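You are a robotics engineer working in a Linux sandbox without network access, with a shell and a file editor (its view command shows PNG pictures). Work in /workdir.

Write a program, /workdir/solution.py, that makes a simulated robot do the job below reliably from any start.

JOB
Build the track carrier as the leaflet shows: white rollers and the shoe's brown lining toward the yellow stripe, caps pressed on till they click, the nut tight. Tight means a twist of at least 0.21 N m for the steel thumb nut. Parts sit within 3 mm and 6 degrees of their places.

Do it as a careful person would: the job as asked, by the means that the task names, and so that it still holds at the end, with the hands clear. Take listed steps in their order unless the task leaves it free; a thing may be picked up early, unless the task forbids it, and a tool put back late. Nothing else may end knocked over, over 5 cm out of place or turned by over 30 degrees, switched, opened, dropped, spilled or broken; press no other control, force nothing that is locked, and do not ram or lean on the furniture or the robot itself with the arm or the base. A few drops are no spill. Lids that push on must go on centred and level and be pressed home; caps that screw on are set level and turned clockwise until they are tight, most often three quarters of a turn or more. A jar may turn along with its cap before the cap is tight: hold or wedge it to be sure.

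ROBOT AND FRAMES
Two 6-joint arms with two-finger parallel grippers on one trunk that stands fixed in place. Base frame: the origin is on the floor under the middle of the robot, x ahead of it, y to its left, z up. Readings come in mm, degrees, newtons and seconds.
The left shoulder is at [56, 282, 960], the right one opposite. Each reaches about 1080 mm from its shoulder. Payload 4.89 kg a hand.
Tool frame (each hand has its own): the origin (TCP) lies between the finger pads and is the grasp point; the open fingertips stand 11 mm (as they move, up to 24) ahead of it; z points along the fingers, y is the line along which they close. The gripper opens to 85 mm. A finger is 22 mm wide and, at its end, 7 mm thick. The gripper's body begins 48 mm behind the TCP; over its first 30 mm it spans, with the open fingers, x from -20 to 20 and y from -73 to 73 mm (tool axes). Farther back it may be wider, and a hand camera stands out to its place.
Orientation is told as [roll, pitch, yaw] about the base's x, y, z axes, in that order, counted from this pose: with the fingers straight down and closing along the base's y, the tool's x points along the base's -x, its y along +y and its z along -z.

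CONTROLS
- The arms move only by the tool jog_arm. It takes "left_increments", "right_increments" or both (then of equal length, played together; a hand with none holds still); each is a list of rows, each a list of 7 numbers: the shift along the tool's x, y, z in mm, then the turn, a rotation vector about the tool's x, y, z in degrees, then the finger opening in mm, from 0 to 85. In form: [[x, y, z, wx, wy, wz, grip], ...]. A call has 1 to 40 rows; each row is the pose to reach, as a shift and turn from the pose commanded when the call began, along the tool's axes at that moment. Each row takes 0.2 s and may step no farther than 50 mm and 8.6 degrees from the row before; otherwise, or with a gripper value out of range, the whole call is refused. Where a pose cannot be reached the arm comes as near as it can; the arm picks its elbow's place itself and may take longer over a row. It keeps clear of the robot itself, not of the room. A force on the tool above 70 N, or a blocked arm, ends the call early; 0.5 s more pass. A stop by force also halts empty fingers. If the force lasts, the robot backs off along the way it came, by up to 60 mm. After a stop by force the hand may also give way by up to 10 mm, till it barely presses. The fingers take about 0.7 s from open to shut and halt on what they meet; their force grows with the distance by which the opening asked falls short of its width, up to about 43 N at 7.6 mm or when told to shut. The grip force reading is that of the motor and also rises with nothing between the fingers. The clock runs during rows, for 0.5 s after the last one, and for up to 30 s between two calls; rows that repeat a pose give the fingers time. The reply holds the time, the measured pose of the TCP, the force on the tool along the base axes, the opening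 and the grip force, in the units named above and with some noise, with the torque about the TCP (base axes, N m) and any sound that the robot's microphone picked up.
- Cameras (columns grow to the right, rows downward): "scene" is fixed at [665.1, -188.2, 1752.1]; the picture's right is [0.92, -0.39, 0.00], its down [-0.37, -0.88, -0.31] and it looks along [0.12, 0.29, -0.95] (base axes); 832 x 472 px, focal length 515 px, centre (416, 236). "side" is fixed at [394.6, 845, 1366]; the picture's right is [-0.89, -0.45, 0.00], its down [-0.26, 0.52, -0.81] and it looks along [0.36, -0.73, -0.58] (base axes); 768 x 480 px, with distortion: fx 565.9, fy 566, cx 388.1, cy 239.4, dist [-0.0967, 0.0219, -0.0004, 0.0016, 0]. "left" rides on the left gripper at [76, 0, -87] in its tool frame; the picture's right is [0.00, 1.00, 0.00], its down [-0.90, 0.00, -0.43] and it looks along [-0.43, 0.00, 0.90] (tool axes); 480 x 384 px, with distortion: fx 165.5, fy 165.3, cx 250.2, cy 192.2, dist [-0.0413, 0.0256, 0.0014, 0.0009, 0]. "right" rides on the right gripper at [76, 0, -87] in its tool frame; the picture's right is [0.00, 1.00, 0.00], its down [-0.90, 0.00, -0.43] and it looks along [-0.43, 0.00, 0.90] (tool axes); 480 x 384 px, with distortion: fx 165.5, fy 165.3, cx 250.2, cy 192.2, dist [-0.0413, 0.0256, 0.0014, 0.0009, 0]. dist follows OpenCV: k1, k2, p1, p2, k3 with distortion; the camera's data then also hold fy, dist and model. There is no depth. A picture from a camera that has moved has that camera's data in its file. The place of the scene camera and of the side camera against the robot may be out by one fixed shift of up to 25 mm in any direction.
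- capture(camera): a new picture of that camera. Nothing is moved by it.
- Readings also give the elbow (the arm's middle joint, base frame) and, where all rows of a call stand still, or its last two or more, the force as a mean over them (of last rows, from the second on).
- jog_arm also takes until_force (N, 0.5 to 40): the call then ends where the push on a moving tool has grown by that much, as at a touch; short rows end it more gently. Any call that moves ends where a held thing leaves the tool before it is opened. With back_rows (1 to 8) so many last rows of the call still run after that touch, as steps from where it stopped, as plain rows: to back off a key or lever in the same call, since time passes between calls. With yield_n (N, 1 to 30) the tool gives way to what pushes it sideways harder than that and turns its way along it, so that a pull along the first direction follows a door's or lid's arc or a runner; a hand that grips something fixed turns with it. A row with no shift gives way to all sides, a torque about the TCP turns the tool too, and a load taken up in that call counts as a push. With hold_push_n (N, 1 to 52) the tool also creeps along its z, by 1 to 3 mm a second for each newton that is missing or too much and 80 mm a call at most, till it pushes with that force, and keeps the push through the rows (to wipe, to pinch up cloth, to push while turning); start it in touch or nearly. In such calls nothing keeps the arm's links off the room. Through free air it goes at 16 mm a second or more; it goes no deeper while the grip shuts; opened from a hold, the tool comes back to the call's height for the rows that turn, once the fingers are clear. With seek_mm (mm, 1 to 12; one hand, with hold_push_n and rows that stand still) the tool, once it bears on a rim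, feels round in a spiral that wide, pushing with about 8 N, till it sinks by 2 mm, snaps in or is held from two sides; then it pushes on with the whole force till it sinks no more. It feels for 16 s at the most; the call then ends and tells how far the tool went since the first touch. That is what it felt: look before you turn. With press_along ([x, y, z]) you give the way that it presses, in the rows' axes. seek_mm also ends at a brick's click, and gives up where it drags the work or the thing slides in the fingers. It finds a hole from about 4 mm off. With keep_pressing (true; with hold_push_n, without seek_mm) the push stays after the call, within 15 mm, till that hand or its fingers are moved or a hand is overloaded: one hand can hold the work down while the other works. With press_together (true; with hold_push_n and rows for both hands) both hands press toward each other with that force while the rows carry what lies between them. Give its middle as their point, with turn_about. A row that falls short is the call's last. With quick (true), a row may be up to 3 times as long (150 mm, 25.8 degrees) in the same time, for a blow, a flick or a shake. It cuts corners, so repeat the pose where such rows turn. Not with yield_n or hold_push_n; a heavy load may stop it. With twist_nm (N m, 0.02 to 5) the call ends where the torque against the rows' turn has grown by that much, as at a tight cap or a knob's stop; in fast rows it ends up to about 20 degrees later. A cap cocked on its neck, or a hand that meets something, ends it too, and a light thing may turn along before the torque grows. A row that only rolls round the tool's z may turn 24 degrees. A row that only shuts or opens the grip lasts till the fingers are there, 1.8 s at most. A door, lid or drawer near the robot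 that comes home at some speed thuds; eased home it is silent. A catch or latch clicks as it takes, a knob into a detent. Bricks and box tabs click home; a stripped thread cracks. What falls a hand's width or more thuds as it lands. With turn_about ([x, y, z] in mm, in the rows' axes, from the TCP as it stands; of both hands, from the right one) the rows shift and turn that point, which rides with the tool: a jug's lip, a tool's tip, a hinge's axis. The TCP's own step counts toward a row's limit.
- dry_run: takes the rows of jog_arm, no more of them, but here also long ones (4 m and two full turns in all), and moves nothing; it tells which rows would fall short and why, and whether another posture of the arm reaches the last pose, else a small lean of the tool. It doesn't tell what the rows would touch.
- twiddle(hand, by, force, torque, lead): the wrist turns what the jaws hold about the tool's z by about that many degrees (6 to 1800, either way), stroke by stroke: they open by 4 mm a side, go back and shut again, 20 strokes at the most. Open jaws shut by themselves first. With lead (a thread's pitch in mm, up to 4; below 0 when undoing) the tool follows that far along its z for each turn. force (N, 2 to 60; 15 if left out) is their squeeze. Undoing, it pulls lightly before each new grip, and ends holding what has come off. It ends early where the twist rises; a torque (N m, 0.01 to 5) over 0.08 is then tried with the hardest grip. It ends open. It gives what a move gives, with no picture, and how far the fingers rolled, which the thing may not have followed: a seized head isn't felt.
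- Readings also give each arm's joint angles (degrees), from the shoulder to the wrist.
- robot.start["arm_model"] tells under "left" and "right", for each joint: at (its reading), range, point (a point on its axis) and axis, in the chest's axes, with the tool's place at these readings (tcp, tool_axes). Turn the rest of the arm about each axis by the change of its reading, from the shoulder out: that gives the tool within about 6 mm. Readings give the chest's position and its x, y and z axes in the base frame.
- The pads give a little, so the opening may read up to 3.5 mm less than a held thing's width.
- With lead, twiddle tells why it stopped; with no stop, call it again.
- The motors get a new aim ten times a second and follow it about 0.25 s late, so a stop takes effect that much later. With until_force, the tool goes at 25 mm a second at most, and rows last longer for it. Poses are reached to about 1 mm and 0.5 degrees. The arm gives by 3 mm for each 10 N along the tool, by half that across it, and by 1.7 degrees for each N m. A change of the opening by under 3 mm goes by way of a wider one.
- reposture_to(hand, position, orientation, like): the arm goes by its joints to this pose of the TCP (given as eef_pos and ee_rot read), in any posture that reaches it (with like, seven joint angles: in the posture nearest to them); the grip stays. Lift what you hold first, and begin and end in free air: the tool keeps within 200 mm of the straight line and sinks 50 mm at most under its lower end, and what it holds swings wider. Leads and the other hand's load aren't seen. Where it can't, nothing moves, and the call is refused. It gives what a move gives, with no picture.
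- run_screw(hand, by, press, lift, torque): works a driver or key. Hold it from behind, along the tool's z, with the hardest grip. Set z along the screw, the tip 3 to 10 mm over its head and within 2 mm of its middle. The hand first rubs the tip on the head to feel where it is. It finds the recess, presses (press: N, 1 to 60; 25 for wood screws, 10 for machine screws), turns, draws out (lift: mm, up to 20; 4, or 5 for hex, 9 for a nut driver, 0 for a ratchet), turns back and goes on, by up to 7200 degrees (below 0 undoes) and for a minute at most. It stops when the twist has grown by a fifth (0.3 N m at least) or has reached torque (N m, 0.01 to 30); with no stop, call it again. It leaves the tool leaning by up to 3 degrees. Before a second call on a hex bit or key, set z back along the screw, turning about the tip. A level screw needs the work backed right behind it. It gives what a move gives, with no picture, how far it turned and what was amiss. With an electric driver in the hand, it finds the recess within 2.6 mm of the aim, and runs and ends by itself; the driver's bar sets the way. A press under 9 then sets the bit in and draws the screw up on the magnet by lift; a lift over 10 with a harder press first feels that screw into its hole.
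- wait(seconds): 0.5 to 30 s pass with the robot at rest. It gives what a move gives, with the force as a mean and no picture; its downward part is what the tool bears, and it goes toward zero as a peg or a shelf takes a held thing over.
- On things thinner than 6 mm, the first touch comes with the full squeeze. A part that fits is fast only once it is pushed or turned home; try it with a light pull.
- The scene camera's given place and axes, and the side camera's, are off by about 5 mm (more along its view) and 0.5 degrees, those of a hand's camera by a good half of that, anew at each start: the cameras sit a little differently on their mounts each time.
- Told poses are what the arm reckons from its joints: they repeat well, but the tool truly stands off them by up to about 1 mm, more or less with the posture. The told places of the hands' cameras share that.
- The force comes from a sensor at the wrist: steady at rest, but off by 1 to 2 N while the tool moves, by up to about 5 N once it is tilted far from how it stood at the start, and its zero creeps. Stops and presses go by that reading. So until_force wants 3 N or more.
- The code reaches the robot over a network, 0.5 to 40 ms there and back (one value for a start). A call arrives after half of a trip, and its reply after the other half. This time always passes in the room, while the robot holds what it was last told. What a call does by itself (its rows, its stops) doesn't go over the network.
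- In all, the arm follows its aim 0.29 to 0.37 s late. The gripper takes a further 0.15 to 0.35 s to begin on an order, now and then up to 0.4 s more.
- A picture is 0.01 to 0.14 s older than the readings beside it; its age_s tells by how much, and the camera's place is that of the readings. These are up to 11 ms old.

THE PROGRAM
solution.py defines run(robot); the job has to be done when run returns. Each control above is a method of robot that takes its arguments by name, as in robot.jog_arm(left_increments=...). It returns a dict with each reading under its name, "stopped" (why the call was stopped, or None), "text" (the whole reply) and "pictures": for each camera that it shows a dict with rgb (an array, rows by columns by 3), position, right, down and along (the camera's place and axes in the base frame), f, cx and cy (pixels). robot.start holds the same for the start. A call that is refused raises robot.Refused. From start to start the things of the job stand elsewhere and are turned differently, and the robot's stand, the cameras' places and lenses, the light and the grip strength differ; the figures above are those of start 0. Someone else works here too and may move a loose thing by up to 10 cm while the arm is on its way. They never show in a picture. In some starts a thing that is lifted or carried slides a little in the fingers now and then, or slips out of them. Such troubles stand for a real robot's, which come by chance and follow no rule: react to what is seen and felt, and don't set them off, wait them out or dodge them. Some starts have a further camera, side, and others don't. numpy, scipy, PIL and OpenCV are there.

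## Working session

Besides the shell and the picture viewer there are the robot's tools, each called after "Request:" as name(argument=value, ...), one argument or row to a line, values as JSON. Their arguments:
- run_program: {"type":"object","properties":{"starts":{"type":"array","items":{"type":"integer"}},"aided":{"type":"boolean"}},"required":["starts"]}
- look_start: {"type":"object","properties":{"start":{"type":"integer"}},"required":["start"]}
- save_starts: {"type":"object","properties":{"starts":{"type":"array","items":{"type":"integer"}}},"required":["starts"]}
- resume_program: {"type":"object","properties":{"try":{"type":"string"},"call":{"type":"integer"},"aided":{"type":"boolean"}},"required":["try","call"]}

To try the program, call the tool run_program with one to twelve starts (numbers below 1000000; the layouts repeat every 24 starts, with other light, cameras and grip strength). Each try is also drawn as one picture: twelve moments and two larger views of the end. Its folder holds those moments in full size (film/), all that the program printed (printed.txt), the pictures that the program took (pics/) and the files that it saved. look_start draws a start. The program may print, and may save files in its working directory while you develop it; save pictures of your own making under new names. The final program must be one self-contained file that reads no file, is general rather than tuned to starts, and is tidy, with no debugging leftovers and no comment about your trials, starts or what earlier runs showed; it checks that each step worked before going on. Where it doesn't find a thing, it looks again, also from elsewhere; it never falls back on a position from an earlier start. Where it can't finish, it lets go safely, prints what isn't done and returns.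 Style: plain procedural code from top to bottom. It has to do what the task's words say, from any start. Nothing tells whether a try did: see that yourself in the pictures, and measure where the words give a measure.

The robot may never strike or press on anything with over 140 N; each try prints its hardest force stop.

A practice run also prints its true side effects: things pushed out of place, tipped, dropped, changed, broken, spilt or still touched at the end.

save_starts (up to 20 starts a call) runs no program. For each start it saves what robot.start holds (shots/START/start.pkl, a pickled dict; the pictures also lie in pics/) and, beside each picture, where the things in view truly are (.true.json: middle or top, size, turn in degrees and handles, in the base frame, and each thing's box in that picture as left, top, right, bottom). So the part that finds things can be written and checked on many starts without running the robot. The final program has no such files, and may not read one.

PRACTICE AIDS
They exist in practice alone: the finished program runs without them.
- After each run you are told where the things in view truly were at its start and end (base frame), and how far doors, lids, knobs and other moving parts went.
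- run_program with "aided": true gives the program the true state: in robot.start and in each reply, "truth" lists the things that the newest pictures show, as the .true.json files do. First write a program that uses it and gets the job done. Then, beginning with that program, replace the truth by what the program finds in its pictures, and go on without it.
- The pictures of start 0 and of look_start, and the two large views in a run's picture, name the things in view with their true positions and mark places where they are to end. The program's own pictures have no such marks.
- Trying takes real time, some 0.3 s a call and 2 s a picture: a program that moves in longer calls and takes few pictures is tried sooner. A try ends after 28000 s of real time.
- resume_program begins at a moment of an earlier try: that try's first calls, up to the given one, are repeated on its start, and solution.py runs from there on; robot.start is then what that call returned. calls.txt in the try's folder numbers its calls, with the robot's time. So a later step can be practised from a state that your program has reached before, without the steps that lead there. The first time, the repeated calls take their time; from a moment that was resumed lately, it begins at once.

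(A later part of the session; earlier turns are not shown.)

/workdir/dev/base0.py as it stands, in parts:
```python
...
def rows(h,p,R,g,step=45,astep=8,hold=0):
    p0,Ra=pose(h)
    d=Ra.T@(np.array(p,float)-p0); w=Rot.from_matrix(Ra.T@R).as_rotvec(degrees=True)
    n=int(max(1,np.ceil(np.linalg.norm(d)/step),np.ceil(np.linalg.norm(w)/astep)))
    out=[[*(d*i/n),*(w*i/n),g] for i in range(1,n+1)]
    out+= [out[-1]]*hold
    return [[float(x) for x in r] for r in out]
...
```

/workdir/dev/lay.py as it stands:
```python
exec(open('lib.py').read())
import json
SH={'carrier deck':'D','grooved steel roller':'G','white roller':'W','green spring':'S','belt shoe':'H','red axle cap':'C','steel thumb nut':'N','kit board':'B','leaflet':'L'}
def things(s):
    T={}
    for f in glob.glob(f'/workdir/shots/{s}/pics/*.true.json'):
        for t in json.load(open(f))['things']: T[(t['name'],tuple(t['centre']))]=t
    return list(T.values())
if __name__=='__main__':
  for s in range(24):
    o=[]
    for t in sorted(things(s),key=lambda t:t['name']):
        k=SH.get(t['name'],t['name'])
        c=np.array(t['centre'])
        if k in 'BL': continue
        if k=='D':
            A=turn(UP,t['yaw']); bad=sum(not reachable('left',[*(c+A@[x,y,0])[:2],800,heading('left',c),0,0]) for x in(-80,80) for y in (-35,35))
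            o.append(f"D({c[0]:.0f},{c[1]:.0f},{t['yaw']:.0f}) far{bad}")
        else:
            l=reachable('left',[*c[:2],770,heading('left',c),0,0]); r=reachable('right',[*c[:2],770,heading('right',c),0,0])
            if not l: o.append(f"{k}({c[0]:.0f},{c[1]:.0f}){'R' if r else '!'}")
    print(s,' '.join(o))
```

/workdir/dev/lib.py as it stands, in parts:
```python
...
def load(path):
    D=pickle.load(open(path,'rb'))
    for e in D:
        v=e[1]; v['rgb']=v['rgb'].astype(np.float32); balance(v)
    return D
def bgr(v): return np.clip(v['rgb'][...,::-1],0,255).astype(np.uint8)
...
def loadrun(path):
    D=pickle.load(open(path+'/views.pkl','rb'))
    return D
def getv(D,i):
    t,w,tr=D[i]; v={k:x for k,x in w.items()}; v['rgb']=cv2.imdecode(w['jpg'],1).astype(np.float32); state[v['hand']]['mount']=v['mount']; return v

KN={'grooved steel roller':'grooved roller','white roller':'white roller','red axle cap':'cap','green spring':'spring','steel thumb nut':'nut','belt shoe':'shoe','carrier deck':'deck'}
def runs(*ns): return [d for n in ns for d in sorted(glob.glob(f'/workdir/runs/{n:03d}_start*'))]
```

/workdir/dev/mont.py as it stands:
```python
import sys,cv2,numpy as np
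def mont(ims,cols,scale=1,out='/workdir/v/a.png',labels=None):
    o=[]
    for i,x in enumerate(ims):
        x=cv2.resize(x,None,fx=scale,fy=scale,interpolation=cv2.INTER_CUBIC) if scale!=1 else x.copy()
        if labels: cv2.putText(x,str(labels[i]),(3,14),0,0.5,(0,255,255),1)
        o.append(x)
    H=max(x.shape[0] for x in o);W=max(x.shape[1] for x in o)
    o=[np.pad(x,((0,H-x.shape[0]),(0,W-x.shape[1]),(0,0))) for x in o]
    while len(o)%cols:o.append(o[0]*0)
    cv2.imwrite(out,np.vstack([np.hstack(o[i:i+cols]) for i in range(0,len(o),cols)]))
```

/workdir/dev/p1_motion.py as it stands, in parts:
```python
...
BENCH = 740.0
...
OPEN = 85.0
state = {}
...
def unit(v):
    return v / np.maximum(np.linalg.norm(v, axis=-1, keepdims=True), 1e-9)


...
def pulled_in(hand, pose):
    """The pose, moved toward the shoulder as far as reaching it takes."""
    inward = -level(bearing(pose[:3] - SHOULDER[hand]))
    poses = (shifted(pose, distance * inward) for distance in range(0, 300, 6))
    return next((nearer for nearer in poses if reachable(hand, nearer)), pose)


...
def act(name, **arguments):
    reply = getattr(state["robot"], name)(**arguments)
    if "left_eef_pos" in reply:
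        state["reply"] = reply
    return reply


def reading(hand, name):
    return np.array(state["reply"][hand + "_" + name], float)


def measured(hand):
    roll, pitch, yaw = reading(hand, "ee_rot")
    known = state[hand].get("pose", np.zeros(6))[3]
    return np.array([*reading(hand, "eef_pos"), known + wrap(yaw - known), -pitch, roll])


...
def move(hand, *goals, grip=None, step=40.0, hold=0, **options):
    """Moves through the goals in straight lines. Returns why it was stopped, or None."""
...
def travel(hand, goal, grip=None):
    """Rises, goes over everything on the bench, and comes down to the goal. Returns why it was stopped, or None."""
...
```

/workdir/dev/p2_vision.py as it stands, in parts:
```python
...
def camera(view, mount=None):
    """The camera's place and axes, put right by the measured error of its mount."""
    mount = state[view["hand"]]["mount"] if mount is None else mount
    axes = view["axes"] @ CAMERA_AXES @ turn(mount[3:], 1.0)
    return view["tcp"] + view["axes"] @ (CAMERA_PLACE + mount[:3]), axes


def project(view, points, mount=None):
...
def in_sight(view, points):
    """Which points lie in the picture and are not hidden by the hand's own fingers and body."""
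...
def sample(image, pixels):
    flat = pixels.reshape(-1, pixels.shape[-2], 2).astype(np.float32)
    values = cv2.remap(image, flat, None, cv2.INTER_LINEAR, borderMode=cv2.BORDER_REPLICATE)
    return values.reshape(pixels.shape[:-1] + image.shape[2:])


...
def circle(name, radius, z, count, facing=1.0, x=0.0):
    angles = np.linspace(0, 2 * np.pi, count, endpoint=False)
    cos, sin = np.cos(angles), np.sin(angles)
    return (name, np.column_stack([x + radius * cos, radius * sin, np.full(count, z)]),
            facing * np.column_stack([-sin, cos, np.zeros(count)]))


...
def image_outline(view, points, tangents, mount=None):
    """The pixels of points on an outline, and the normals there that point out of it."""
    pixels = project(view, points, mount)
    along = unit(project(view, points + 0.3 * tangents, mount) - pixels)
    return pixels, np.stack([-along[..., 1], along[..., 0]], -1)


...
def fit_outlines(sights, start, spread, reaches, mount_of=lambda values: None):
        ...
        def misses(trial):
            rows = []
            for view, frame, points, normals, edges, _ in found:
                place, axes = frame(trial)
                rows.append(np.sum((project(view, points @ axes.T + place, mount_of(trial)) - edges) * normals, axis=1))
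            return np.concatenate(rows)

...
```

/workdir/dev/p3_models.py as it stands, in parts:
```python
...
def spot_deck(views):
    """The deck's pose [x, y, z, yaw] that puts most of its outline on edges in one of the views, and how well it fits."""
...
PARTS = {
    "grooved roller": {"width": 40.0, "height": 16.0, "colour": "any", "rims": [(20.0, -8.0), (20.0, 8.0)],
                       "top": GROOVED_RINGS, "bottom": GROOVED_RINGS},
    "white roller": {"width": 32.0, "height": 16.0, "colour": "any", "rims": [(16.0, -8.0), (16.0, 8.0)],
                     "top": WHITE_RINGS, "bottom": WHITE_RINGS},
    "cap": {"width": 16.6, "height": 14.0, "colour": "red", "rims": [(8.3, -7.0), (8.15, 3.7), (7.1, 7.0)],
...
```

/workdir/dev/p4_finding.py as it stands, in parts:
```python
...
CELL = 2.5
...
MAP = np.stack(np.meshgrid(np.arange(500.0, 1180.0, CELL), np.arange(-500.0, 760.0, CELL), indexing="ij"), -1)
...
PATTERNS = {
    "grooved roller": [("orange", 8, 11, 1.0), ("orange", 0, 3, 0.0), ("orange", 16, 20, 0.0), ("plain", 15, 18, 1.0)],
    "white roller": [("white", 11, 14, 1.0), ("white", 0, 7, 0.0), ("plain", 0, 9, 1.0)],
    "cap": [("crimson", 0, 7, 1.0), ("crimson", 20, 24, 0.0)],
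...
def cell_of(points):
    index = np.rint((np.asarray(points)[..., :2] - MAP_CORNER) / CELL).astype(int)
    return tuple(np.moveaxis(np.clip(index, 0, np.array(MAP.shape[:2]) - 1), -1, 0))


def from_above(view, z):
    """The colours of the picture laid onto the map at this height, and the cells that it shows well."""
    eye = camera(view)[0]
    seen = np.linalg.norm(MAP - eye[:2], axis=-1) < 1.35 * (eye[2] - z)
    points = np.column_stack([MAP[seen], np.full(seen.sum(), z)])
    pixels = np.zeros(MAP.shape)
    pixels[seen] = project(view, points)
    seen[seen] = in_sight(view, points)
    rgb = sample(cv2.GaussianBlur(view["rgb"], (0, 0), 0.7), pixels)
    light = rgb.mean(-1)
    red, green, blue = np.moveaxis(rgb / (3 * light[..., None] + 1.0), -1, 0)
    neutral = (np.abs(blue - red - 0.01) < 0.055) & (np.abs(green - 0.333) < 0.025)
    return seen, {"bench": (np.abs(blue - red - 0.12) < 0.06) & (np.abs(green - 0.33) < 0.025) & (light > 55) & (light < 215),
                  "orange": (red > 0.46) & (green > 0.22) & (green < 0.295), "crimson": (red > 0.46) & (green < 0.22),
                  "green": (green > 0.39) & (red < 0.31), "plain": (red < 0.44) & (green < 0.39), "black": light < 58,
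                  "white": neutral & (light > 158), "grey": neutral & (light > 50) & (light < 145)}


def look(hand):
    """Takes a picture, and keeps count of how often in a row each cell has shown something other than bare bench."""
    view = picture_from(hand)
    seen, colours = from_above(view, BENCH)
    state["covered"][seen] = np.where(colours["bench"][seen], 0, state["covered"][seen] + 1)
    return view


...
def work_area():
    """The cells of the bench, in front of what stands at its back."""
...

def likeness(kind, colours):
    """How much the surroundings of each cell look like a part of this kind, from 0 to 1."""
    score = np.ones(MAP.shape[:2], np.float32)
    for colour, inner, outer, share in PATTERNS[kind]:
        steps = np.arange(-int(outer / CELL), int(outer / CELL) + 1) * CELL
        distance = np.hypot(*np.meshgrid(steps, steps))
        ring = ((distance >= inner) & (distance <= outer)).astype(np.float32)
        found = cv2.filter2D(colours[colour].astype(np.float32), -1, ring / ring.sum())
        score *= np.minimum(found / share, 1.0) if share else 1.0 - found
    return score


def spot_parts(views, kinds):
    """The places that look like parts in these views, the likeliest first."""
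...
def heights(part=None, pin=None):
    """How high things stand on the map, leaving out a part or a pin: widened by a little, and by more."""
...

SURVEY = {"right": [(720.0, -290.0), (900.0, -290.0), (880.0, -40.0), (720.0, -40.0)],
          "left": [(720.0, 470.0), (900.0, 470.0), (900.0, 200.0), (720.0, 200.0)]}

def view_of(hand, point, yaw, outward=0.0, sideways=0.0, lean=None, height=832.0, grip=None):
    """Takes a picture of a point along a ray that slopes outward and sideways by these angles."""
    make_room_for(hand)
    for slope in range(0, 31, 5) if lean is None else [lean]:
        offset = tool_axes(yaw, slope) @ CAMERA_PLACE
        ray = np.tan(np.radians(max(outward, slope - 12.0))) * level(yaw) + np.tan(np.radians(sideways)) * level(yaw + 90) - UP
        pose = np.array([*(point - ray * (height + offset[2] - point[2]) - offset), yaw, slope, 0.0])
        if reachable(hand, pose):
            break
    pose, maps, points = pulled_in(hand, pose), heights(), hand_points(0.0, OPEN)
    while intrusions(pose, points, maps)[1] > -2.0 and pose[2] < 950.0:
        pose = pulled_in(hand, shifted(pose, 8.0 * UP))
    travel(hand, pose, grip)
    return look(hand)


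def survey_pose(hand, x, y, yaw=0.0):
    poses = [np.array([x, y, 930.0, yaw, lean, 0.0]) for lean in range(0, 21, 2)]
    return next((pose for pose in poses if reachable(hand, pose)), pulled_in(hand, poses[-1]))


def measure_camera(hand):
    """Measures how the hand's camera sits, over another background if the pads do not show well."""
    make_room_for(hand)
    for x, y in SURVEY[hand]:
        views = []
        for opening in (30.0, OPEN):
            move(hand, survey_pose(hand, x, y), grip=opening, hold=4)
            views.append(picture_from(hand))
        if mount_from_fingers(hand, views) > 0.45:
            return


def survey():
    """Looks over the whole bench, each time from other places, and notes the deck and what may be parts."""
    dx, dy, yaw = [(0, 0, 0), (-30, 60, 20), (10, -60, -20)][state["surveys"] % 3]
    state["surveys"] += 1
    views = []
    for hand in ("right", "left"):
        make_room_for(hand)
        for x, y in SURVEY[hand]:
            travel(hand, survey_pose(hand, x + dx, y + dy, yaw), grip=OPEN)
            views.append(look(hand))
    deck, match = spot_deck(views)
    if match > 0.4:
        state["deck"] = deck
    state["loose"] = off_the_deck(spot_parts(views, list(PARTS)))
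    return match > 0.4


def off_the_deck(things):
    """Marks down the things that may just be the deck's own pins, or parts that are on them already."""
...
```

View /workdir/v/a.png

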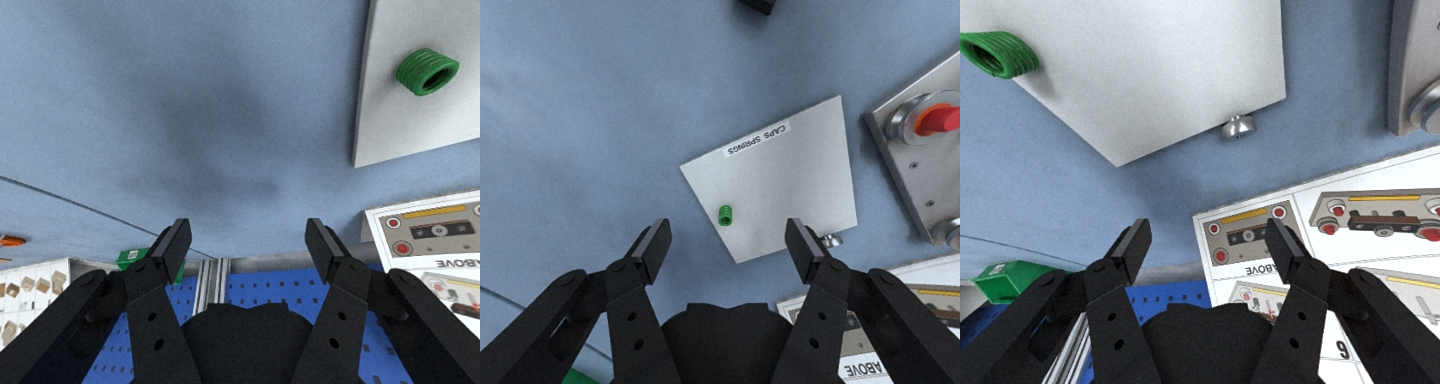

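```bash
cd /workdir/dev; python - <<'E'
s=open('p2_vision.py').read()
s=s.replace('''    """The pixels of points on an outline, and the normals there that point out of it."""
    pixels = project(view, points, mount)
    along = unit(project(view, points + 0.3 * tangents, mount) - pixels)
    return pixels, np.stack([-along[..., 1], along[..., 0]], -1)
''','''    """The pixels of points on an outline, and its outward normals: a pixel long, or more where it shows large."""
    pixels = project(view, points, mount)
    along = project(view, points + 0.3 * tangents, mount) - pixels
    along = unit(along) * max(1.0, np.median(np.linalg.norm(along, axis=-1)) / 0.4)
    return pixels, np.stack([-along[..., 1], along[..., 0]], -1)
''')
s=s.replace('''                rows.append(np.sum((project(view, points @ axes.T + place, mount_of(trial)) - edges) * normals, axis=1))
''','''                gaps = project(view, points @ axes.T + place, mount_of(trial)) - edges
                rows.append(np.sum(gaps * normals, axis=1) / np.sum(normals ** 2, axis=1))
''')
open('p2_vision.py','w').write(s)
s=open('p4_finding.py').read()
s=s.replace("max(outward, slope - 12.0)","max(outward, slope)")
open('p4_finding.py','w').write(s)
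E
cat > q.py <<'E'
exec(open('lib.py').read())
for r in runs(11,12):
    D=loadrun(r); out={}
    for i,(tag,w,tr) in enumerate(D[:12]):
        if 'survey' not in tag: continue
        v=getv(D,i)
        for t in tr:
            k=KN.get(t['name'],t['name']); c=np.array(t['centre'])
            if k not in ('grooved roller','cap','kit board') or t['tilt']>3: continue
            eye=camera(v)[0]
            if np.linalg.norm((c-eye)[:2])>1.0*(eye[2]-c[2]) or not in_sight(v,c+circle(None,20,0,8)[1]).all(): continue
            rad={'grooved roller':9.5,'cap':4,'kit board':30}[k]
            P=c+circle(None,rad,{'cap':5,'kit board':4}.get(k,8),16)[1]
            col=sample(cv2.GaussianBlur(v['rgb'],(0,0),.7),project(v,P)); L=col.mean(1); ch=col/(3*L[:,None]+1)
            sat=ch[:,0]-ch[:,2]; h=(ch[:,1]-ch[:,2])/np.maximum(sat,.01)
            if np.median(sat)>.05: out.setdefault(k,[]).extend(zip(sat,h))
    print(r[-8:],' | '.join(f"{k[:2]} sat {np.percentile(o,[10,50,90],0)[:,0]} h {np.percentile(o,[10,50,90],0)[:,1]}" for k,o in sorted(out.items())))
E
python q.py
```

```text
_start12 ca sat [0.19 0.34 0.41] h [-0.23 -0.08 -0.06] | gr sat [0.21 0.29 0.33] h [0.14 0.17 0.19] | ki sat [0.17 0.21 0.23] h [0.49 0.5  0.52]
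2_start0 ca sat [0.25 0.35 0.4 ] h [-0.13 -0.1  -0.08] | gr sat [0.18 0.22 0.31] h [0.15 0.19 0.22] | ki sat [0.16 0.21 0.22] h [0.49 0.51 0.53]
2_start1 ca sat [0.22 0.33 0.41] h [-0.19 -0.1  -0.07] | gr sat [0.23 0.29 0.37] h [0.18 0.19 0.22] | ki sat [0.16 0.21 0.23] h [0.48 0.51 0.54]
_start19 ca sat [0.27 0.35 0.39] h [-0.15 -0.1  -0.08] | gr sat [0.13 0.19 0.24] h [0.14 0.19 0.24] | ki sat [0.16 0.19 0.22] h [0.5  0.52 0.53]
2_start3 ca sat [0.29 0.39 0.41] h [-0.1  -0.08 -0.06] | gr sat [0.11 0.3  0.33] h [0.09 0.15 0.17] | ki sat [0.2  0.22 0.24] h [0.48 0.5  0.51]
2_start4 ca sat [0.28 0.37 0.41] h [-0.12 -0.08 -0.06] | gr sat [0.16 0.26 0.36] h [0.09 0.15 0.19] | ki sat [0.17 0.21 0.23] h [0.47 0.49 0.51]
2_start6 ca sat [0.28 0.35 0.4 ] h [-0.12 -0.09 -0.07] | gr sat [0.17 0.24 0.31] h [0.12 0.16 0.19] | ki sat [0.17 0.2  0.22] h [0.5  0.51 0.54]
```

```bash
cd /workdir/dev; python - <<'E'
s=open('p4_finding.py').read()
old=s[s.index('    neutral = (np.abs(blue'):s.index('def look(hand):')]
new='''    warmth = red - blue
    hue = (green - blue) / np.maximum(warmth, 0.01)
    neutral = (np.abs(warmth + 0.01) < 0.055) & (np.abs(green - 0.333) < 0.025)
    return seen, {"bench": (np.abs(warmth + 0.12) < 0.06) & (np.abs(green - 0.33) < 0.025) & (light > 55) & (light < 215),
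                  "orange": (warmth > 0.1) & (hue > 0.04) & (hue < 0.36), "crimson": (warmth > 0.16) & (hue < 0.03),
                  "green": (green > 0.38) & (red < 0.31), "plain": (red < 0.44) & (green < 0.39), "black": light < 58,
                  "white": neutral & (light > 150), "grey": neutral & (light > 50) & (light < 145)}


'''
s=s.replace(old,new)
open('p4_finding.py','w').write(s)
E
cat > t7.py <<'E'
exec(open('lib.py').read())
from lay import things
def survey_test(r,show=False):
    D=loadrun(r); s=int(r.split('start')[-1])
    state.update(deck=None,loose=[],done=[],covered=np.full(MAP.shape[:2],2))
    views=[]; T={}
    for i,(tag,w,tr) in enumerate(D[:14]):
        if 'survey' not in tag: continue
        v=getv(D,i); views.append(v)
        seen,colours=from_above(v,BENCH)
        state["covered"][seen]=np.where(colours["bench"][seen],0,state["covered"][seen]+1)
        for t in tr: T[(t['name'],tuple(np.round(np.array(t['centre'])/10)))]=t
    state['deck'],m=spot_deck(views)
    L=off_the_deck(spot_parts(views,list(PARTS))); o=[]
    for k in PARTS:
        C=[np.array(t['centre']) for t in T.values() if KN.get(t['name'])==k]
        tp=[max([x['likeness'] for x in L if x['kind']==k and np.linalg.norm((x['place']-c)[:2])<(30 if k=='shoe' else 14)],default=0) for c in C]
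        fp=[x['likeness'] for x in L if x['kind']==k and all(np.linalg.norm((x['place']-c)[:2])>(30 if k=='shoe' else 14) for c in C)]
        o.append(f"{k[:2]} {min(tp):.2f}/{max(fp,default=0):.2f}"+('!' if min(tp)<max(max(fp,default=0),.45) else ' '))
    print(r.split('/')[-1].ljust(13),' '.join(o),'n>.35:',sum(x['likeness']>.35 for x in L))
    state['loose']=L
    if show:
        H=heights()[0]; im=cv2.applyColorMap(np.clip((H-740)*4,0,255).astype(np.uint8),cv2.COLORMAP_JET); im[~work_area()]//=2
        for x in L:
            if x['likeness']>.35:
                c=cell_of(x['place']); cv2.putText(im,x['kind'][0],(int(c[1])-3,int(c[0])+3),0,.35,(255,255,255))
        return im[::-1,::-1].copy()
if __name__=='__main__':
    ims=[survey_test(r,True) for r in runs(*map(int,sys.argv[1:]))]
    mont(ims[:12],3)
E
python t7.py 11 12
```

```text
011_start12   gr 0.84/0.30  wh 0.94/0.90  ca 0.96/0.00  sp 0.92/0.60  sh 0.99/0.49  nu 0.79/0.63  n>.35: 36
012_start0    gr 0.27/0.00! wh 0.00/0.38! ca 0.97/0.00  sp 0.96/0.00  sh 1.00/0.65  nu 0.77/0.43  n>.35: 34
012_start1    gr 0.81/0.31  wh 0.82/0.48  ca 0.97/0.00  sp 0.90/0.44  sh 0.96/0.56  nu 0.47/0.38  n>.35: 37
012_start19   gr 0.38/0.22! wh 0.97/0.54  ca 0.96/0.00  sp 0.95/0.00  sh 0.99/0.81  nu 0.72/0.38  n>.35: 25
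012_start3    gr 0.19/0.27! wh 0.84/0.37  ca 0.98/0.35  sp 0.95/0.00  sh 1.00/0.71  nu 1.00/0.54  n>.35: 26
012_start4    gr 0.87/0.27  wh 0.88/0.36  ca 0.97/0.00  sp 0.91/0.45  sh 0.98/0.30  nu 1.00/0.37  n>.35: 29
012_start6    gr 0.84/0.34  wh 0.77/0.39  ca 0.98/0.00  sp 0.93/0.00  sh 0.95/0.60  nu 1.00/0.46  n>.35: 33
```

View /workdir/v/a.png

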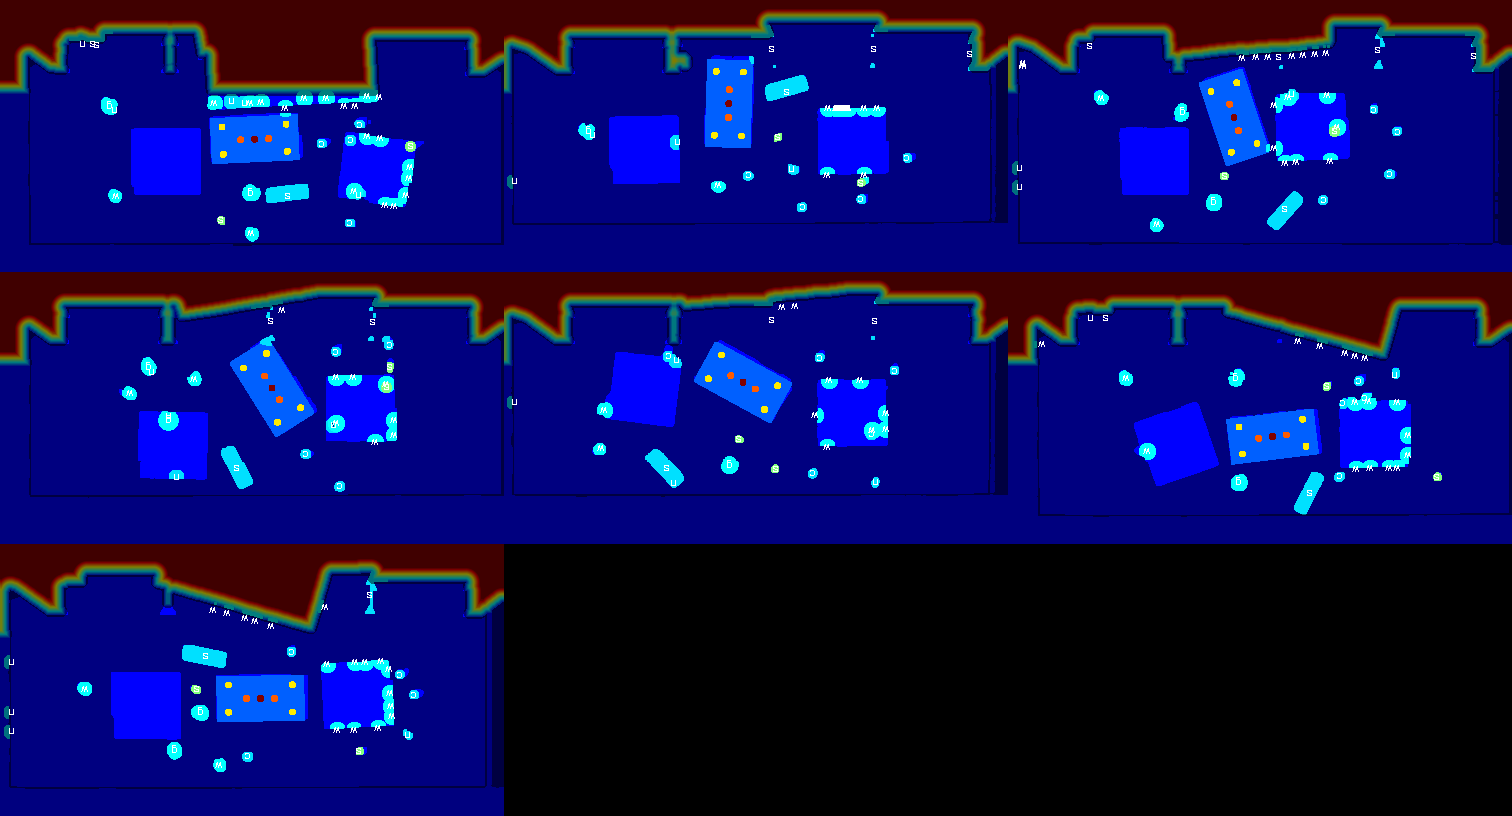

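```bash
cd /workdir/dev; cat > q.py <<'E'
exec(open('lib.py').read())
from lay import things
for s in range(24):
    t=[t for t in things(s) if t['name']=='leaflet']
    if t and s<3: print(t[0])
ims=[]
for r in runs(11,12):
    D=loadrun(r); out={}
    for i,(tag,w,tr) in enumerate(D[:12]):
        if 'survey' not in tag: continue
        v=getv(D,i)
        for t in tr:
            k=KN.get(t['name'],t['name']); c=np.array(t['centre'])
            if k not in ('white roller','grooved roller'): continue
            eye=camera(v)[0]
            if np.linalg.norm((c-eye)[:2])>1.3*(eye[2]-c[2]) or not in_sight(v,c+circle(None,20,0,8)[1]).all(): continue
            if k[0]=='w':
                P=c+circle(None,6.5,8,16)[1]
                col=sample(cv2.GaussianBlur(v['rgb'],(0,0),.7),project(v,P)); L=col.mean(1); ch=col/(3*L[:,None]+1)
                sat=ch[:,0]-ch[:,2]; h=(ch[:,1]-ch[:,2])/np.maximum(sat,.01)
                if t['tilt']<3: out.setdefault(k,[]).extend(zip(sat,h))
            elif r[-2:] in('t0','19','t3'):
                seen,col=from_above(v,BENCH+15); a,b=cell_of(c)
                g=np.stack(np.meshgrid(np.arange(-30,30,CELL),np.arange(-30,30,CELL),indexing='ij'),-1)+MAP[a,b]
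                im=sample(bgr(v),project(v,np.dstack([g,np.full(g.shape[:2],755.)])))
                m=np.dstack([col['plain'],col['orange'],col['orange']])[a-12:a+12,b-12:b+12].astype(np.uint8)*200
                ims.append(cv2.resize(np.vstack([im,m]),None,fx=4,fy=4,interpolation=cv2.INTER_NEAREST))
    print(r[-8:],' | '.join(f"{k[:2]} sat {np.percentile(o,[10,50,90],0)[:,0]} h {np.percentile(o,[10,50,90],0)[:,1]}" for k,o in sorted(out.items())))
mont(ims,10)
E
python q.py
```

```text
_start12 wh sat [0.02 0.05 0.1 ] h [0.73 0.79 0.99]
2_start0 wh sat [0.   0.04 0.07] h [0.71 0.85 1.13]
2_start1 wh sat [0.   0.04 0.07] h [0.66 0.78 2.46]
_start19 wh sat [-0.    0.02  0.05] h [0.21 0.86 1.14]
2_start3 wh sat [-0.03  0.02  0.04] h [-1.45  0.68  0.85]
2_start4 wh sat [0.03 0.06 0.1 ] h [0.66 0.74 0.83]
2_start6 wh sat [-0.06  0.02  0.06] h [-2.92  0.76  0.91]
```

View /workdir/v/a.png

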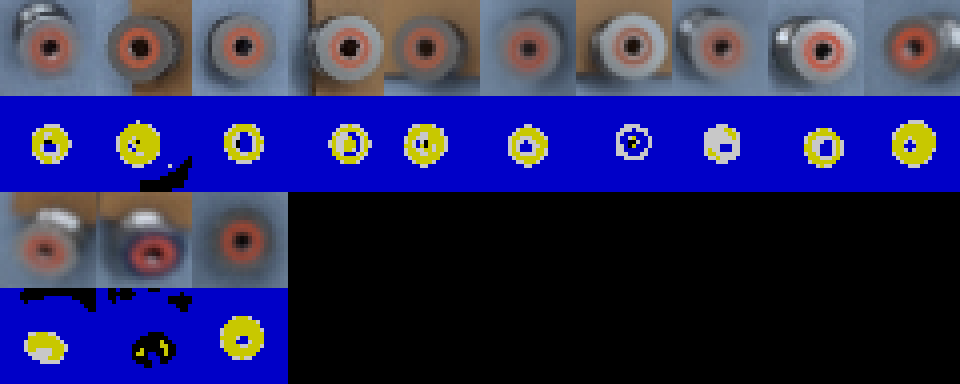

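```bash
cd /workdir/dev; python - <<'E'
s=open('p4_finding.py').read()
s=s.replace('(hue > 0.04) & (hue < 0.36), "crimson": (warmth > 0.16) & (hue < 0.03)','(hue > 0.0) & (hue < 0.36), "crimson": (warmth > 0.16) & (hue < 0.0)')
s=s.replace('[("orange", 8, 11, 1.0), ("orange", 0, 3, 0.0), ("orange", 16, 20, 0.0), ("plain", 15, 18, 1.0)]','[("orange", 8, 11, 1.0), ("orange", 16, 20, 0.0), ("plain", 15, 18, 1.0)]')
s=s.replace('[("white", 11, 14, 1.0), ("white", 0, 7, 0.0), ("plain", 0, 9, 1.0)]','[("white", 11, 14, 1.0), ("white", 11, 14, 1.0), ("white", 0, 7, 0.0), ("plain", 0, 9, 1.0)]')
a=s.index('SURVEY = {'); b=s.index('def view_of(')
s=s[:a]+'''# Each place for a look over the bench is (x, y, lean).
SURVEY = {"right": [(700, -290, 0), (840, -310, 0), (950, -290, 20), (950, -40, 20), (840, -70, 0), (700, -40, 0)],
          "left": [(700, 470, 0), (840, 500, 0), (950, 470, 20), (950, 210, 20), (840, 180, 0), (700, 210, 0)]}


'''+s[b:]
a=s.index('def survey_pose('); b=s.index('def measure_camera(')
s=s[:a]+s[b:]
s=s.replace('''    for x, y in SURVEY[hand]:
        views = []
        for opening in (30.0, OPEN):
            move(hand, survey_pose(hand, x, y), grip=opening, hold=4)
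''','''    for x, y, lean in SURVEY[hand]:
        views = []
        for opening in (30.0, OPEN):
            move(hand, pulled_in(hand, np.array([x, y, 930.0, 0.0, lean, 0.0])), grip=opening, hold=4)
''')
s=s.replace('''        for x, y in SURVEY[hand]:
            travel(hand, survey_pose(hand, x + dx, y + dy, yaw), grip=OPEN)
''','''        for x, y, lean in SURVEY[hand]:
            travel(hand, pulled_in(hand, np.array([x + dx, y + dy, 930.0, yaw, lean, 0.0])), grip=OPEN)
''')
s=s.replace("[(0, 0, 0), (-30, 60, 20), (10, -60, -20)]","[(0, 0, 0), (-50, 60, 20), (-20, -60, -20)]")
open('p4_finding.py','w').write(s)
E
python t7.py 11 12; cat > q.py <<'E'
exec(open('lib.py').read())
import json
from lay import things
names=set()
for s in range(24):
    for t in things(s): names.add(t['name'])
print(names)
for h in SURVEY:
    print([pulled_in(h,np.array([x,y,930.,0,l,0]))[:2] for x,y,l in SURVEY[h]])
E
python q.py
```

```text
011_start12   gr 0.99/0.30  wh 0.94/0.84  ca 0.96/0.00  sp 0.92/0.60  sh 0.99/0.49  nu 0.79/0.63  n>.35: 23
012_start0    gr 0.86/0.00  wh 0.00/0.16! ca 0.97/0.00  sp 0.96/0.00  sh 1.00/0.65  nu 0.77/0.43  n>.35: 17
012_start1    gr 0.89/0.31  wh 0.81/0.30  ca 0.97/0.00  sp 0.90/0.44  sh 0.96/0.56  nu 0.47/0.38  n>.35: 18
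012_start19   gr 0.87/0.23  wh 0.97/0.31  ca 0.96/0.00  sp 0.95/0.00  sh 0.99/0.81  nu 0.72/0.38  n>.35: 17
012_start3    gr 0.56/0.29  wh 0.84/0.24  ca 0.98/0.28  sp 0.95/0.00  sh 1.00/0.71  nu 1.00/0.54  n>.35: 17
012_start4    gr 0.98/0.30  wh 0.85/0.25  ca 0.97/0.00  sp 0.91/0.45  sh 0.98/0.30  nu 1.00/0.37  n>.35: 14
012_start6    gr 0.98/0.37  wh 0.70/0.24  ca 0.98/0.00  sp 0.93/0.00  sh 0.95/0.60  nu 1.00/0.46  n>.35: 18
{'carrier deck', 'steel thumb nut', 'grooved steel roller', 'belt shoe', 'red axle cap', 'white roller', 'kit board', 'green spring'}
[array([ 700., -290.]), array([ 840., -310.]), array([ 950., -290.]), array([950., -40.]), array([840., -70.]), array([700., -40.])]
[array([700., 470.]), array([840., 500.]), array([950., 470.]), array([950., 210.]), array([840., 180.]), array([700., 210.])]
```

```bash
cd /workdir/dev; cat > q.py <<'E'
exec(open('lib.py').read())
ims=[]
for s in range(24):
    S=pickle.load(open(f'/workdir/shots/{s}/start.pkl','rb')); p=S['pictures']['scene']
    A=np.array([p['right'],p['down'],p['along']]).T
    X,Y=np.meshgrid(np.arange(1250,700,-3.),np.arange(550,-450,-3.),indexing='ij')
    P=np.dstack([X,Y,np.full(X.shape,740.)]); q=(P-np.array(p['position']))@A
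    uv=(q[...,:2]/q[...,2:]*p['f']+[p['cx'],p['cy']]).astype(np.float32)
    im=cv2.remap(np.array(p['rgb'])[...,::-1].copy(),uv,None,cv2.INTER_LINEAR)
    for x in (900,1000): cv2.line(im,(0,int((1250-x)/3)),(400,int((1250-x)/3)),(0,0,255),1)
    ims.append(im)
mont(ims,4,labels=list(range(24)))
E
python q.py
```

```text
(no output)
```

View /workdir/v/a.png

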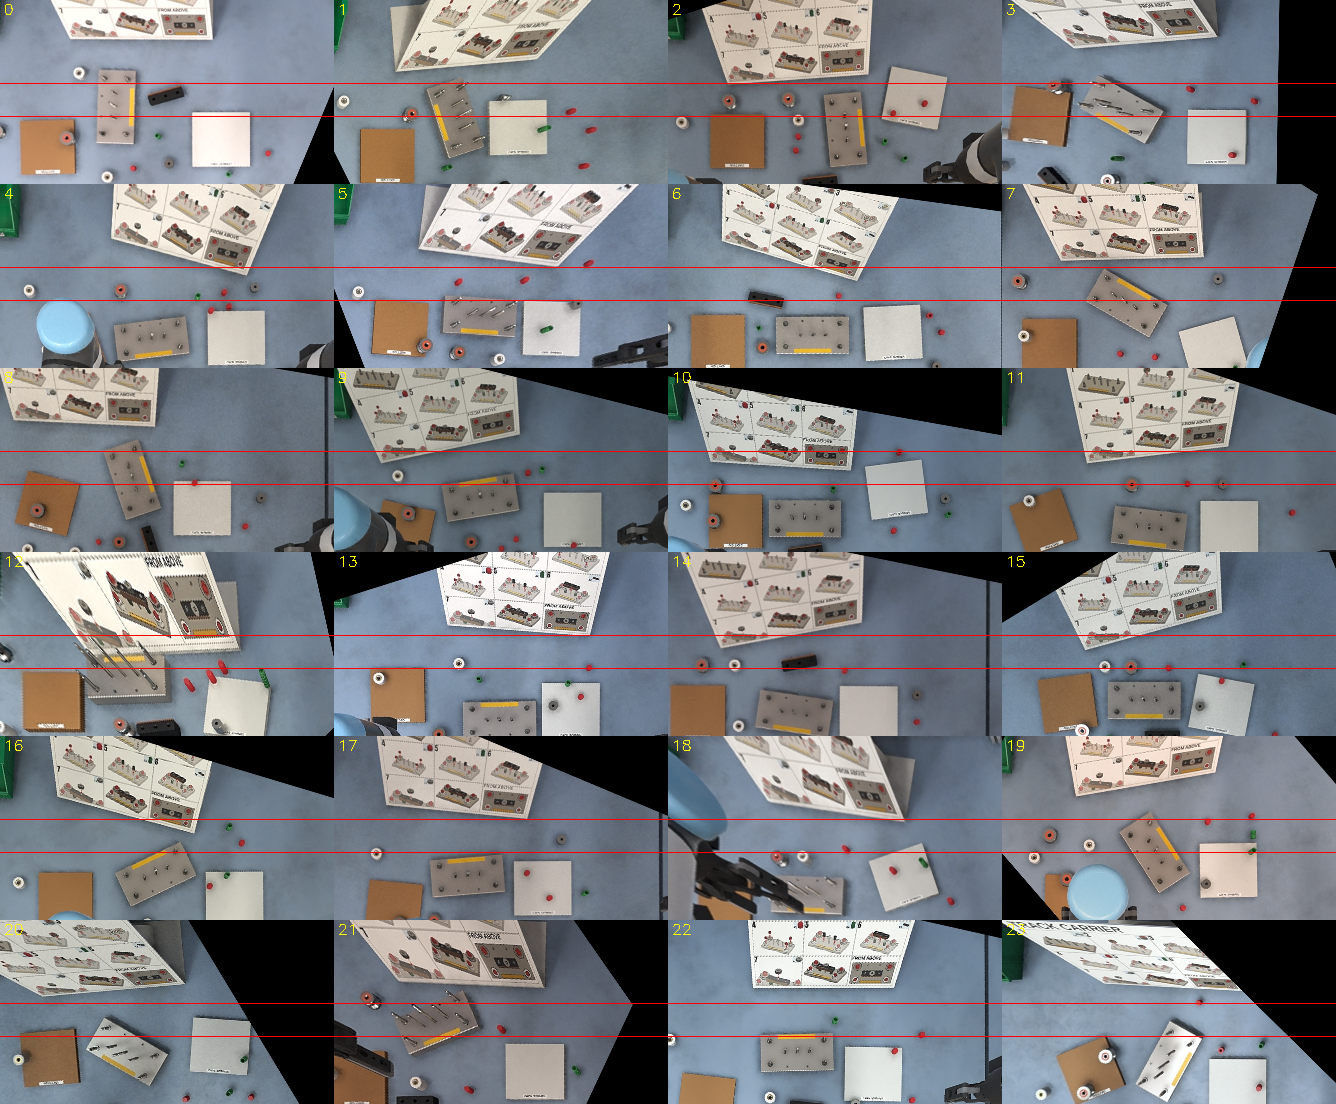

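```bash
cd /workdir/dev; cat > q.py <<'E'
exec(open('lib.py').read())
for r in ('011_start12','012_start6','012_start1'):
    D=loadrun('/workdir/runs/'+r)
    V=[getv(D,i) for i in range(4,17)]
    sift=cv2.SIFT_create(); F=[sift.detectAndCompute(cv2.resize(bgr(v),None,fx=2,fy=2),None) for v in V]
    pts=[]
    for a,b in itertools.combinations(range(len(V)),2):
        for m,n in cv2.BFMatcher().knnMatch(F[a][1],F[b][1],2):
            if m.distance<.7*n.distance:
                R=[]
                for v,k in ((V[a],F[a][0][m.queryIdx]),(V[b],F[b][0][m.trainIdx])):
                    e,A=camera(v); fl=cv2.undistortPoints(((np.array(k.pt)/2-.25-v['centre'])/v['focal']).reshape(1,1,2),np.eye(3),v['dist']).ravel(); R.append((e,unit(A@[*fl,1])))
                (e1,d1),(e2,d2)=R
                t=np.linalg.lstsq(np.c_[d1,-d2],e2-e1,rcond=None)[0]; p1,p2=e1+t[0]*d1,e2+t[1]*d2
                if t.min()>120 and np.linalg.norm(p1-p2)<3 and d1@d2<.97 and p1[0]>890 and p1[2]>745 and -150<p1[1]<330: pts.append((p1+p2)/2)
    P=np.array(pts); best=None
    for _ in range(500):
        S=P[np.random.choice(len(P),3,replace=False)]; n=unit(np.cross(S[1]-S[0],S[2]-S[0])); inl=np.abs((P-S[0])@n)<3
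        if best is None or inl.sum()>best.sum(): best=inl
    Q=P[best]; c=np.linalg.lstsq(np.c_[np.ones(len(Q)),Q[:,1]-100,Q[:,2]-740],Q[:,0],rcond=None)[0]
    print(r,len(P),len(Q),'x0,dy,dz',c,'zmax',Q[:,2].max())
E
python q.py
```

```text
011_start12 379 347 x0,dy,dz [909.88  -0.05   0.57] zmax 893.3246489820401
012_start6 92 92 x0,dy,dz [948.64   0.12   1.24] zmax 823.4911109600337
012_start1 122 122 x0,dy,dz [998.89   0.03   1.24] zmax 883.6876554968453
```

```bash
cd /workdir/dev; cat > q.py <<'E'
import pickle,numpy as np
np.set_printoptions(precision=2,suppress=True,linewidth=200)
C=pickle.load(open('/workdir/runs/012_start3/calls.pkl','rb'))
for c in C:
    if (555<c['t']<745) and c['h']=='left':
        print(round(c['t']),c['tag'][-1:], c['meas'], 'F',c['F'],'T',c['T'],c['op'],c['grip'])
E
python q.py; grep -n twiddle -A3 /workdir/runs/012_start3/calls.txt
```

```text
555 ['pick_up'] [ 653.2 -170.2  849.3  -41.6   -0.2    0.2] F [-1.  -0.2 -1.9] T [ 0.04 -0.12  0.  ] 27.5 0.0
560 ['view_of'] [922.9 156.2 850.8 -14.5  -0.    0.1] F [-0.9 -0.4 -1.3] T [ 0.05 -0.11 -0.02] 27.5 0.0
561 ['line_up'] [903.8 160.5 839.  -14.5  -0.    0.1] F [-0.9 -1.  -1.8] T [ 0.16 -0.12  0.  ] 27.5 0.0
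562 ['slide_on'] [903.8 160.5 834.6 -14.5  -0.1   0.1] F [-0.3 -1.2 -0.9] T [ 0.21 -0.03  0.  ] 27.5 0.0
563 ['slide_on'] [903.9 160.5 834.8 -14.5  -0.1   0.1] F [-0.2 -1.2 -0.7] T [ 0.19 -0.02  0.  ] 27.5 0.0
565 ['slide_on'] [904.1 160.4 826.9 -14.5  -0.1   0.1] F [-1.  -0.4  0.1] T [ 0.09 -0.07  0.02] 27.5 0.0
733 ['twist_borne'] [902.7 161.9 821.1   2.   -0.3   0.1] F [-0.9  0.  -0.1] T [-0.15 -0.02  0.07] 26.8 0.0
734 ['twist_borne'] [902.6 161.9 821.1   0.5  -0.3   0.1] F [-0.3  0.4 -0.3] T [-0.11  0.04  0.3 ] 27.2 0.0
736 ['twist_borne'] [902.6 161.9 821.1  -1.3  -0.3   0.1] F [ 0.  -0.1 -0.4] T [ 0.39 -0.01  0.28] 27.2 0.0
737 ['twist_borne'] [902.6 161.9 821.   -3.5  -0.3   0.2] F [-0.7  0.8 -0.7] T [-0.23 -0.05  0.26] 27.2 0.0
738 ['twist_borne'] [902.6 161.9 821.   -5.4  -0.3   0.2] F [-0.9 -0.1 -1.2] T [-0.23 -0.06  0.31] 27.2 0.0
739 ['fit_on'] [902.6 161.9 820.9  -5.6  -0.3   0.2] F [-0.6 -2.  -1.3] T [ 0.55 -0.1   0.08] 27.2 0.0
740 ['fit_on'] [902.7 161.9 821.4  -5.7  -0.3   0.2] F [-0.4 -0.7 -0.8] T [ 0.11 -0.04 -0.01] 37.2 37.0
741 ['fit_on'] [902.4 162.1 849.5  -5.7  -0.3   0.2] F [-1.2 -0.9 -1. ] T [ 0.14 -0.15 -0.02] 37.2 37.0
743 ['view_of'] [883.  162.6 850.3  -6.2  -0.3   0.2] F [-0.5 -0.9 -0.5] T [ 0.15 -0.07 -0.02] 85.2 85.0
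744 [] [883.  162.6 850.2  -6.2  -0.3   0.2] F [-0.4 -1.2 -1. ] T [ 0.19 -0.05  0.  ] 85.2 85.0
404:404 631.3 s twiddle
405:405 695.9 s twiddle
406:406 731.9 s twiddle
407-407 733.1 s jog_arm
408-408 734.3 s jog_arm
409-409 735.6 s jog_arm
```

```bash
cd /workdir/dev; cat > x4.py <<'E'

def run(robot):
    state.update(robot=robot, reply=robot.start)
    state['left']={'grip':37.0,'mount':np.zeros(6)}; state['left']['pose']=measured('left')
    def tr():
        r=robot.capture(camera='left'); t=r['truth']; t=t['things'] if isinstance(t,dict) else t
        return [(x['name'][:7],x['yaw'],x['centre'][2]) for x in t if x['name'] in('steel thumb nut','carrier deck')]
    def rep(n): print(n,measured('left')[3].round(1),reading('left','wrist_torque')[2],reading('left','opening'),reading('left','gripper_force'),tr())
    rep('open')
    move('left',grip=0.0,hold=2); rep('shut')
    for d in (-1,-1,-2,-4,-8,-16,-16):
        move('left',state['left']['pose']+[0,0,0,d,0,0],hold=3); rep(d)
    for d in (2,2,4,8,16,16):
        move('left',state['left']['pose']+[0,0,0,d,0,0],hold=3); rep(d)
    for d in (-4,-4,-4,-4,-4,-4,-4,-4,-4,-4,-4,-4):
        move('left',state['left']['pose']+[0,0,0,d,0,0],hold=3); rep(d)
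E
cat p1_motion.py x4.py > ../solution.py
```

```text
(no output)
```

Request:
resume_program(
  try="012_start3",
  call=406,
  aided=true,
)

```text
start 3: the program ran to its end; ended at 772 s after 53 calls; force stops 0; side effects: cb nut is still touched; picture: runs/013_start3/film.png
truly, at the start (base frame, mm): carrier deck middle [902.0, 162.0, 773.0], turned -118.0 degrees; grooved steel roller middle [965.0, 346.0, 753.0], turned 154.0 degrees; grooved steel roller middle [694.0, 195.0, 748.0], turned 91.0 degrees; white roller middle [831.0, 504.0, 753.0], turned 155.0 degrees; white roller middle [735.0, 514.0, 748.0], turned 53.0 degrees; green spring middle [685.0, 80.0, 752.0], turned 63.0 degrees; green spring middle [759.0, 172.0, 752.0], turned 128.0 degrees; belt shoe middle [686.0, 354.0, 747.0], turned -136.0 degrees; red axle cap middle [772.0, -161.0, 755.0], turned -14.0 degrees; red axle cap middle [674.0, -13.0, 747.0], turned -179.0 degrees; red axle cap middle [932.0, -218.0, 747.0], turned 160.0 degrees; red axle cap middle [965.0, -30.0, 747.0], turned 173.0 degrees; steel thumb nut middle [652.0, -170.0, 747.0], turned 116.0 degrees; kit board middle [825.0, -110.0, 744.0], turned -90.0 degrees
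truly, at the end (base frame, mm): carrier deck middle [902.0, 164.0, 773.0], turned -127.0 degrees; grooved steel roller middle [881.0, 79.0, 765.0], turned 133.0 degrees; grooved steel roller middle [977.0, 207.0, 765.0], turned 123.0 degrees; white roller middle [923.0, 248.0, 765.0], turned 63.0 degrees; white roller middle [826.0, 120.0, 765.0], turned 25.0 degrees; green spring middle [923.0, 192.0, 766.0], turned 100.0 degrees; green spring middle [881.0, 135.0, 766.0], turned 152.0 degrees; belt shoe middle [900.0, 164.0, 785.0], turned -127.0 degrees; red axle cap middle [826.0, 120.0, 781.0], turned -39.0 degrees; red axle cap middle [923.0, 248.0, 781.0], turned -165.0 degrees; red axle cap middle [977.0, 207.0, 781.0], turned -172.0 degrees; red axle cap middle [881.0, 79.0, 781.0], turned 178.0 degrees; steel thumb nut middle [902.0, 164.0, 799.0], turned 92.0 degrees; kit board middle [881.0, 406.0, 744.0], turned -97.0 degrees; leaflet middle [1197.0, 111.0, 873.0], turned -85.0 degrees; kit board middle [825.0, -112.0, 744.0], turned -90.0 degrees
open 2.0 -0.01 41.2 0.2 [('carrier', -118.0, 773.0), ('steel t', 107.0, 799.0)]
shut 2.0 0.08 26.8 42.5 [('carrier', -118.0, 773.0), ('steel t', 107.0, 799.0)]
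-1 1.3 0.18 27.2 42.6 [('carrier', -118.0, 773.0), ('steel t', 107.0, 799.0)]
-1 0.4 0.1 27.2 42.5 [('carrier', -118.0, 773.0), ('steel t', 106.0, 799.0)]
-2 -1.4 0.22 27.2 43.5 [('carrier', -118.0, 773.0), ('steel t', 105.0, 799.0)]
-4 -5.5 0.17 27.2 42.5 [('carrier', -119.0, 773.0), ('steel t', 101.0, 799.0)]
-8 -13.3 0.39 27.2 42.5 [('carrier', -119.0, 773.0), ('steel t', 95.0, 799.0)]
-16 -29.4 0.41 28.0 42.4 [('carrier', -125.0, 773.0), ('steel t', 86.0, 799.0)]
-16 -45.7 0.11 27.2 42.9 [('carrier', -125.0, 773.0), ('steel t', 86.0, 799.0)]
2 -44.3 -0.25 27.2 42.6 [('carrier', -125.0, 773.0), ('steel t', 87.0, 799.0)]
2 -42.2 -0.22 27.5 42.7 [('carrier', -125.0, 773.0), ('steel t', 89.0, 799.0)]
4 -38.2 -0.24 27.5 42.4 [('carrier', -124.0, 773.0), ('steel t', 93.0, 799.0)]
8 -30.4 -0.16 27.5 42.6 [('carrier', -124.0, 773.0), ('steel t', 101.0, 799.0)]
16 -14.2 -0.16 27.5 42.6 [('carrier', -124.0, 773.0), ('steel t', 117.0, 799.0)]
16 2.0 -0.06 27.5 43.0 [('carrier', -124.0, 773.0), ('steel t', 133.0, 799.0)]
-4 -1.9 0.1 27.2 42.8 [('carrier', -124.0, 773.0), ('steel t', 130.0, 799.0)]
-4 -5.7 0.11 27.2 42.7 [('carrier', -124.0, 773.0), ('steel t', 126.0, 799.0)]
-4 -9.7 0.07 27.2 42.4 [('carrier', -124.0, 773.0), ('steel t', 122.0, 799.0)]
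-4 -13.8 0.11 27.2 42.7 [('carrier', -124.0, 773.0), ('steel t', 119.0, 799.0)]
-4 -17.7 0.15 27.2 42.9 [('carrier', -124.0, 773.0), ('steel t', 115.0, 799.0)]
-4 -21.8 -0.05 27.2 43.1 [('carrier', -124.0, 773.0), ('steel t', 112.0, 799.0)]
-4 -25.7 0.16 27.2 42.7 [('carrier', -124.0, 773.0), ('steel t', 109.0, 799.0)]
-4 -29.6 0.21 27.2 43.0 [('carrier', -124.0, 773.0), ('steel t', 105.0, 799.0)]
-4 -33.4 0.21 26.8 42.9 [('carrier', -124.0, 773.0), ('steel t', 102.0, 799.0)]
-4 -37.4 0.26 27.2 42.8 [('carrier', -125.0, 773.0), ('steel t', 99.0, 799.0)]
-4 -41.6 0.25 27.2 43.6 [('carrier', -126.0, 773.0), ('steel t', 95.0, 799.0)]
-4 -45.3 0.22 27.2 42.7 [('carrier', -127.0, 773.0), ('steel t', 92.0, 799.0)]
```

```bash
cd /workdir/dev; cat > x4.py <<'E'

def run(robot):
    state.update(robot=robot, reply=robot.start)
    state['left']={'grip':37.0,'mount':np.zeros(6)}; state['left']['pose']=measured('left')
    def tr():
        r=robot.capture(camera='left'); t=r['truth']; t=t['things'] if isinstance(t,dict) else t
        y={x['name']:x['yaw'] for x in t}
        return y['carrier deck'], y['steel thumb nut']-y['carrier deck']
    def rep(n):
        T=[reading('left','wrist_torque')[2]]; F=reading('left','ft_force')[2]
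        snd=[l for l in state['reply']['text'].split('\n') if 'heard' in l]
        for _ in range(3):
            act('wait',seconds=0.5); T.append(reading('left','wrist_torque')[2])
        print(n,measured('left')[2:4].round(1),np.array(T),F,reading('left','opening'),tr(),snd)
    rep('open')
    move('left',grip=0.0,hold=2); rep('shut')
    move('left',hold=4,hold_push_n=10.0); rep('push')
    for d in [-3]*10:
        move('left',state['left']['pose']+[0,0,0,d,0,0],hold=1,hold_push_n=10.0); rep(d)
E
cat p1_motion.py x4.py > ../solution.py
```

```text
(no output)
```

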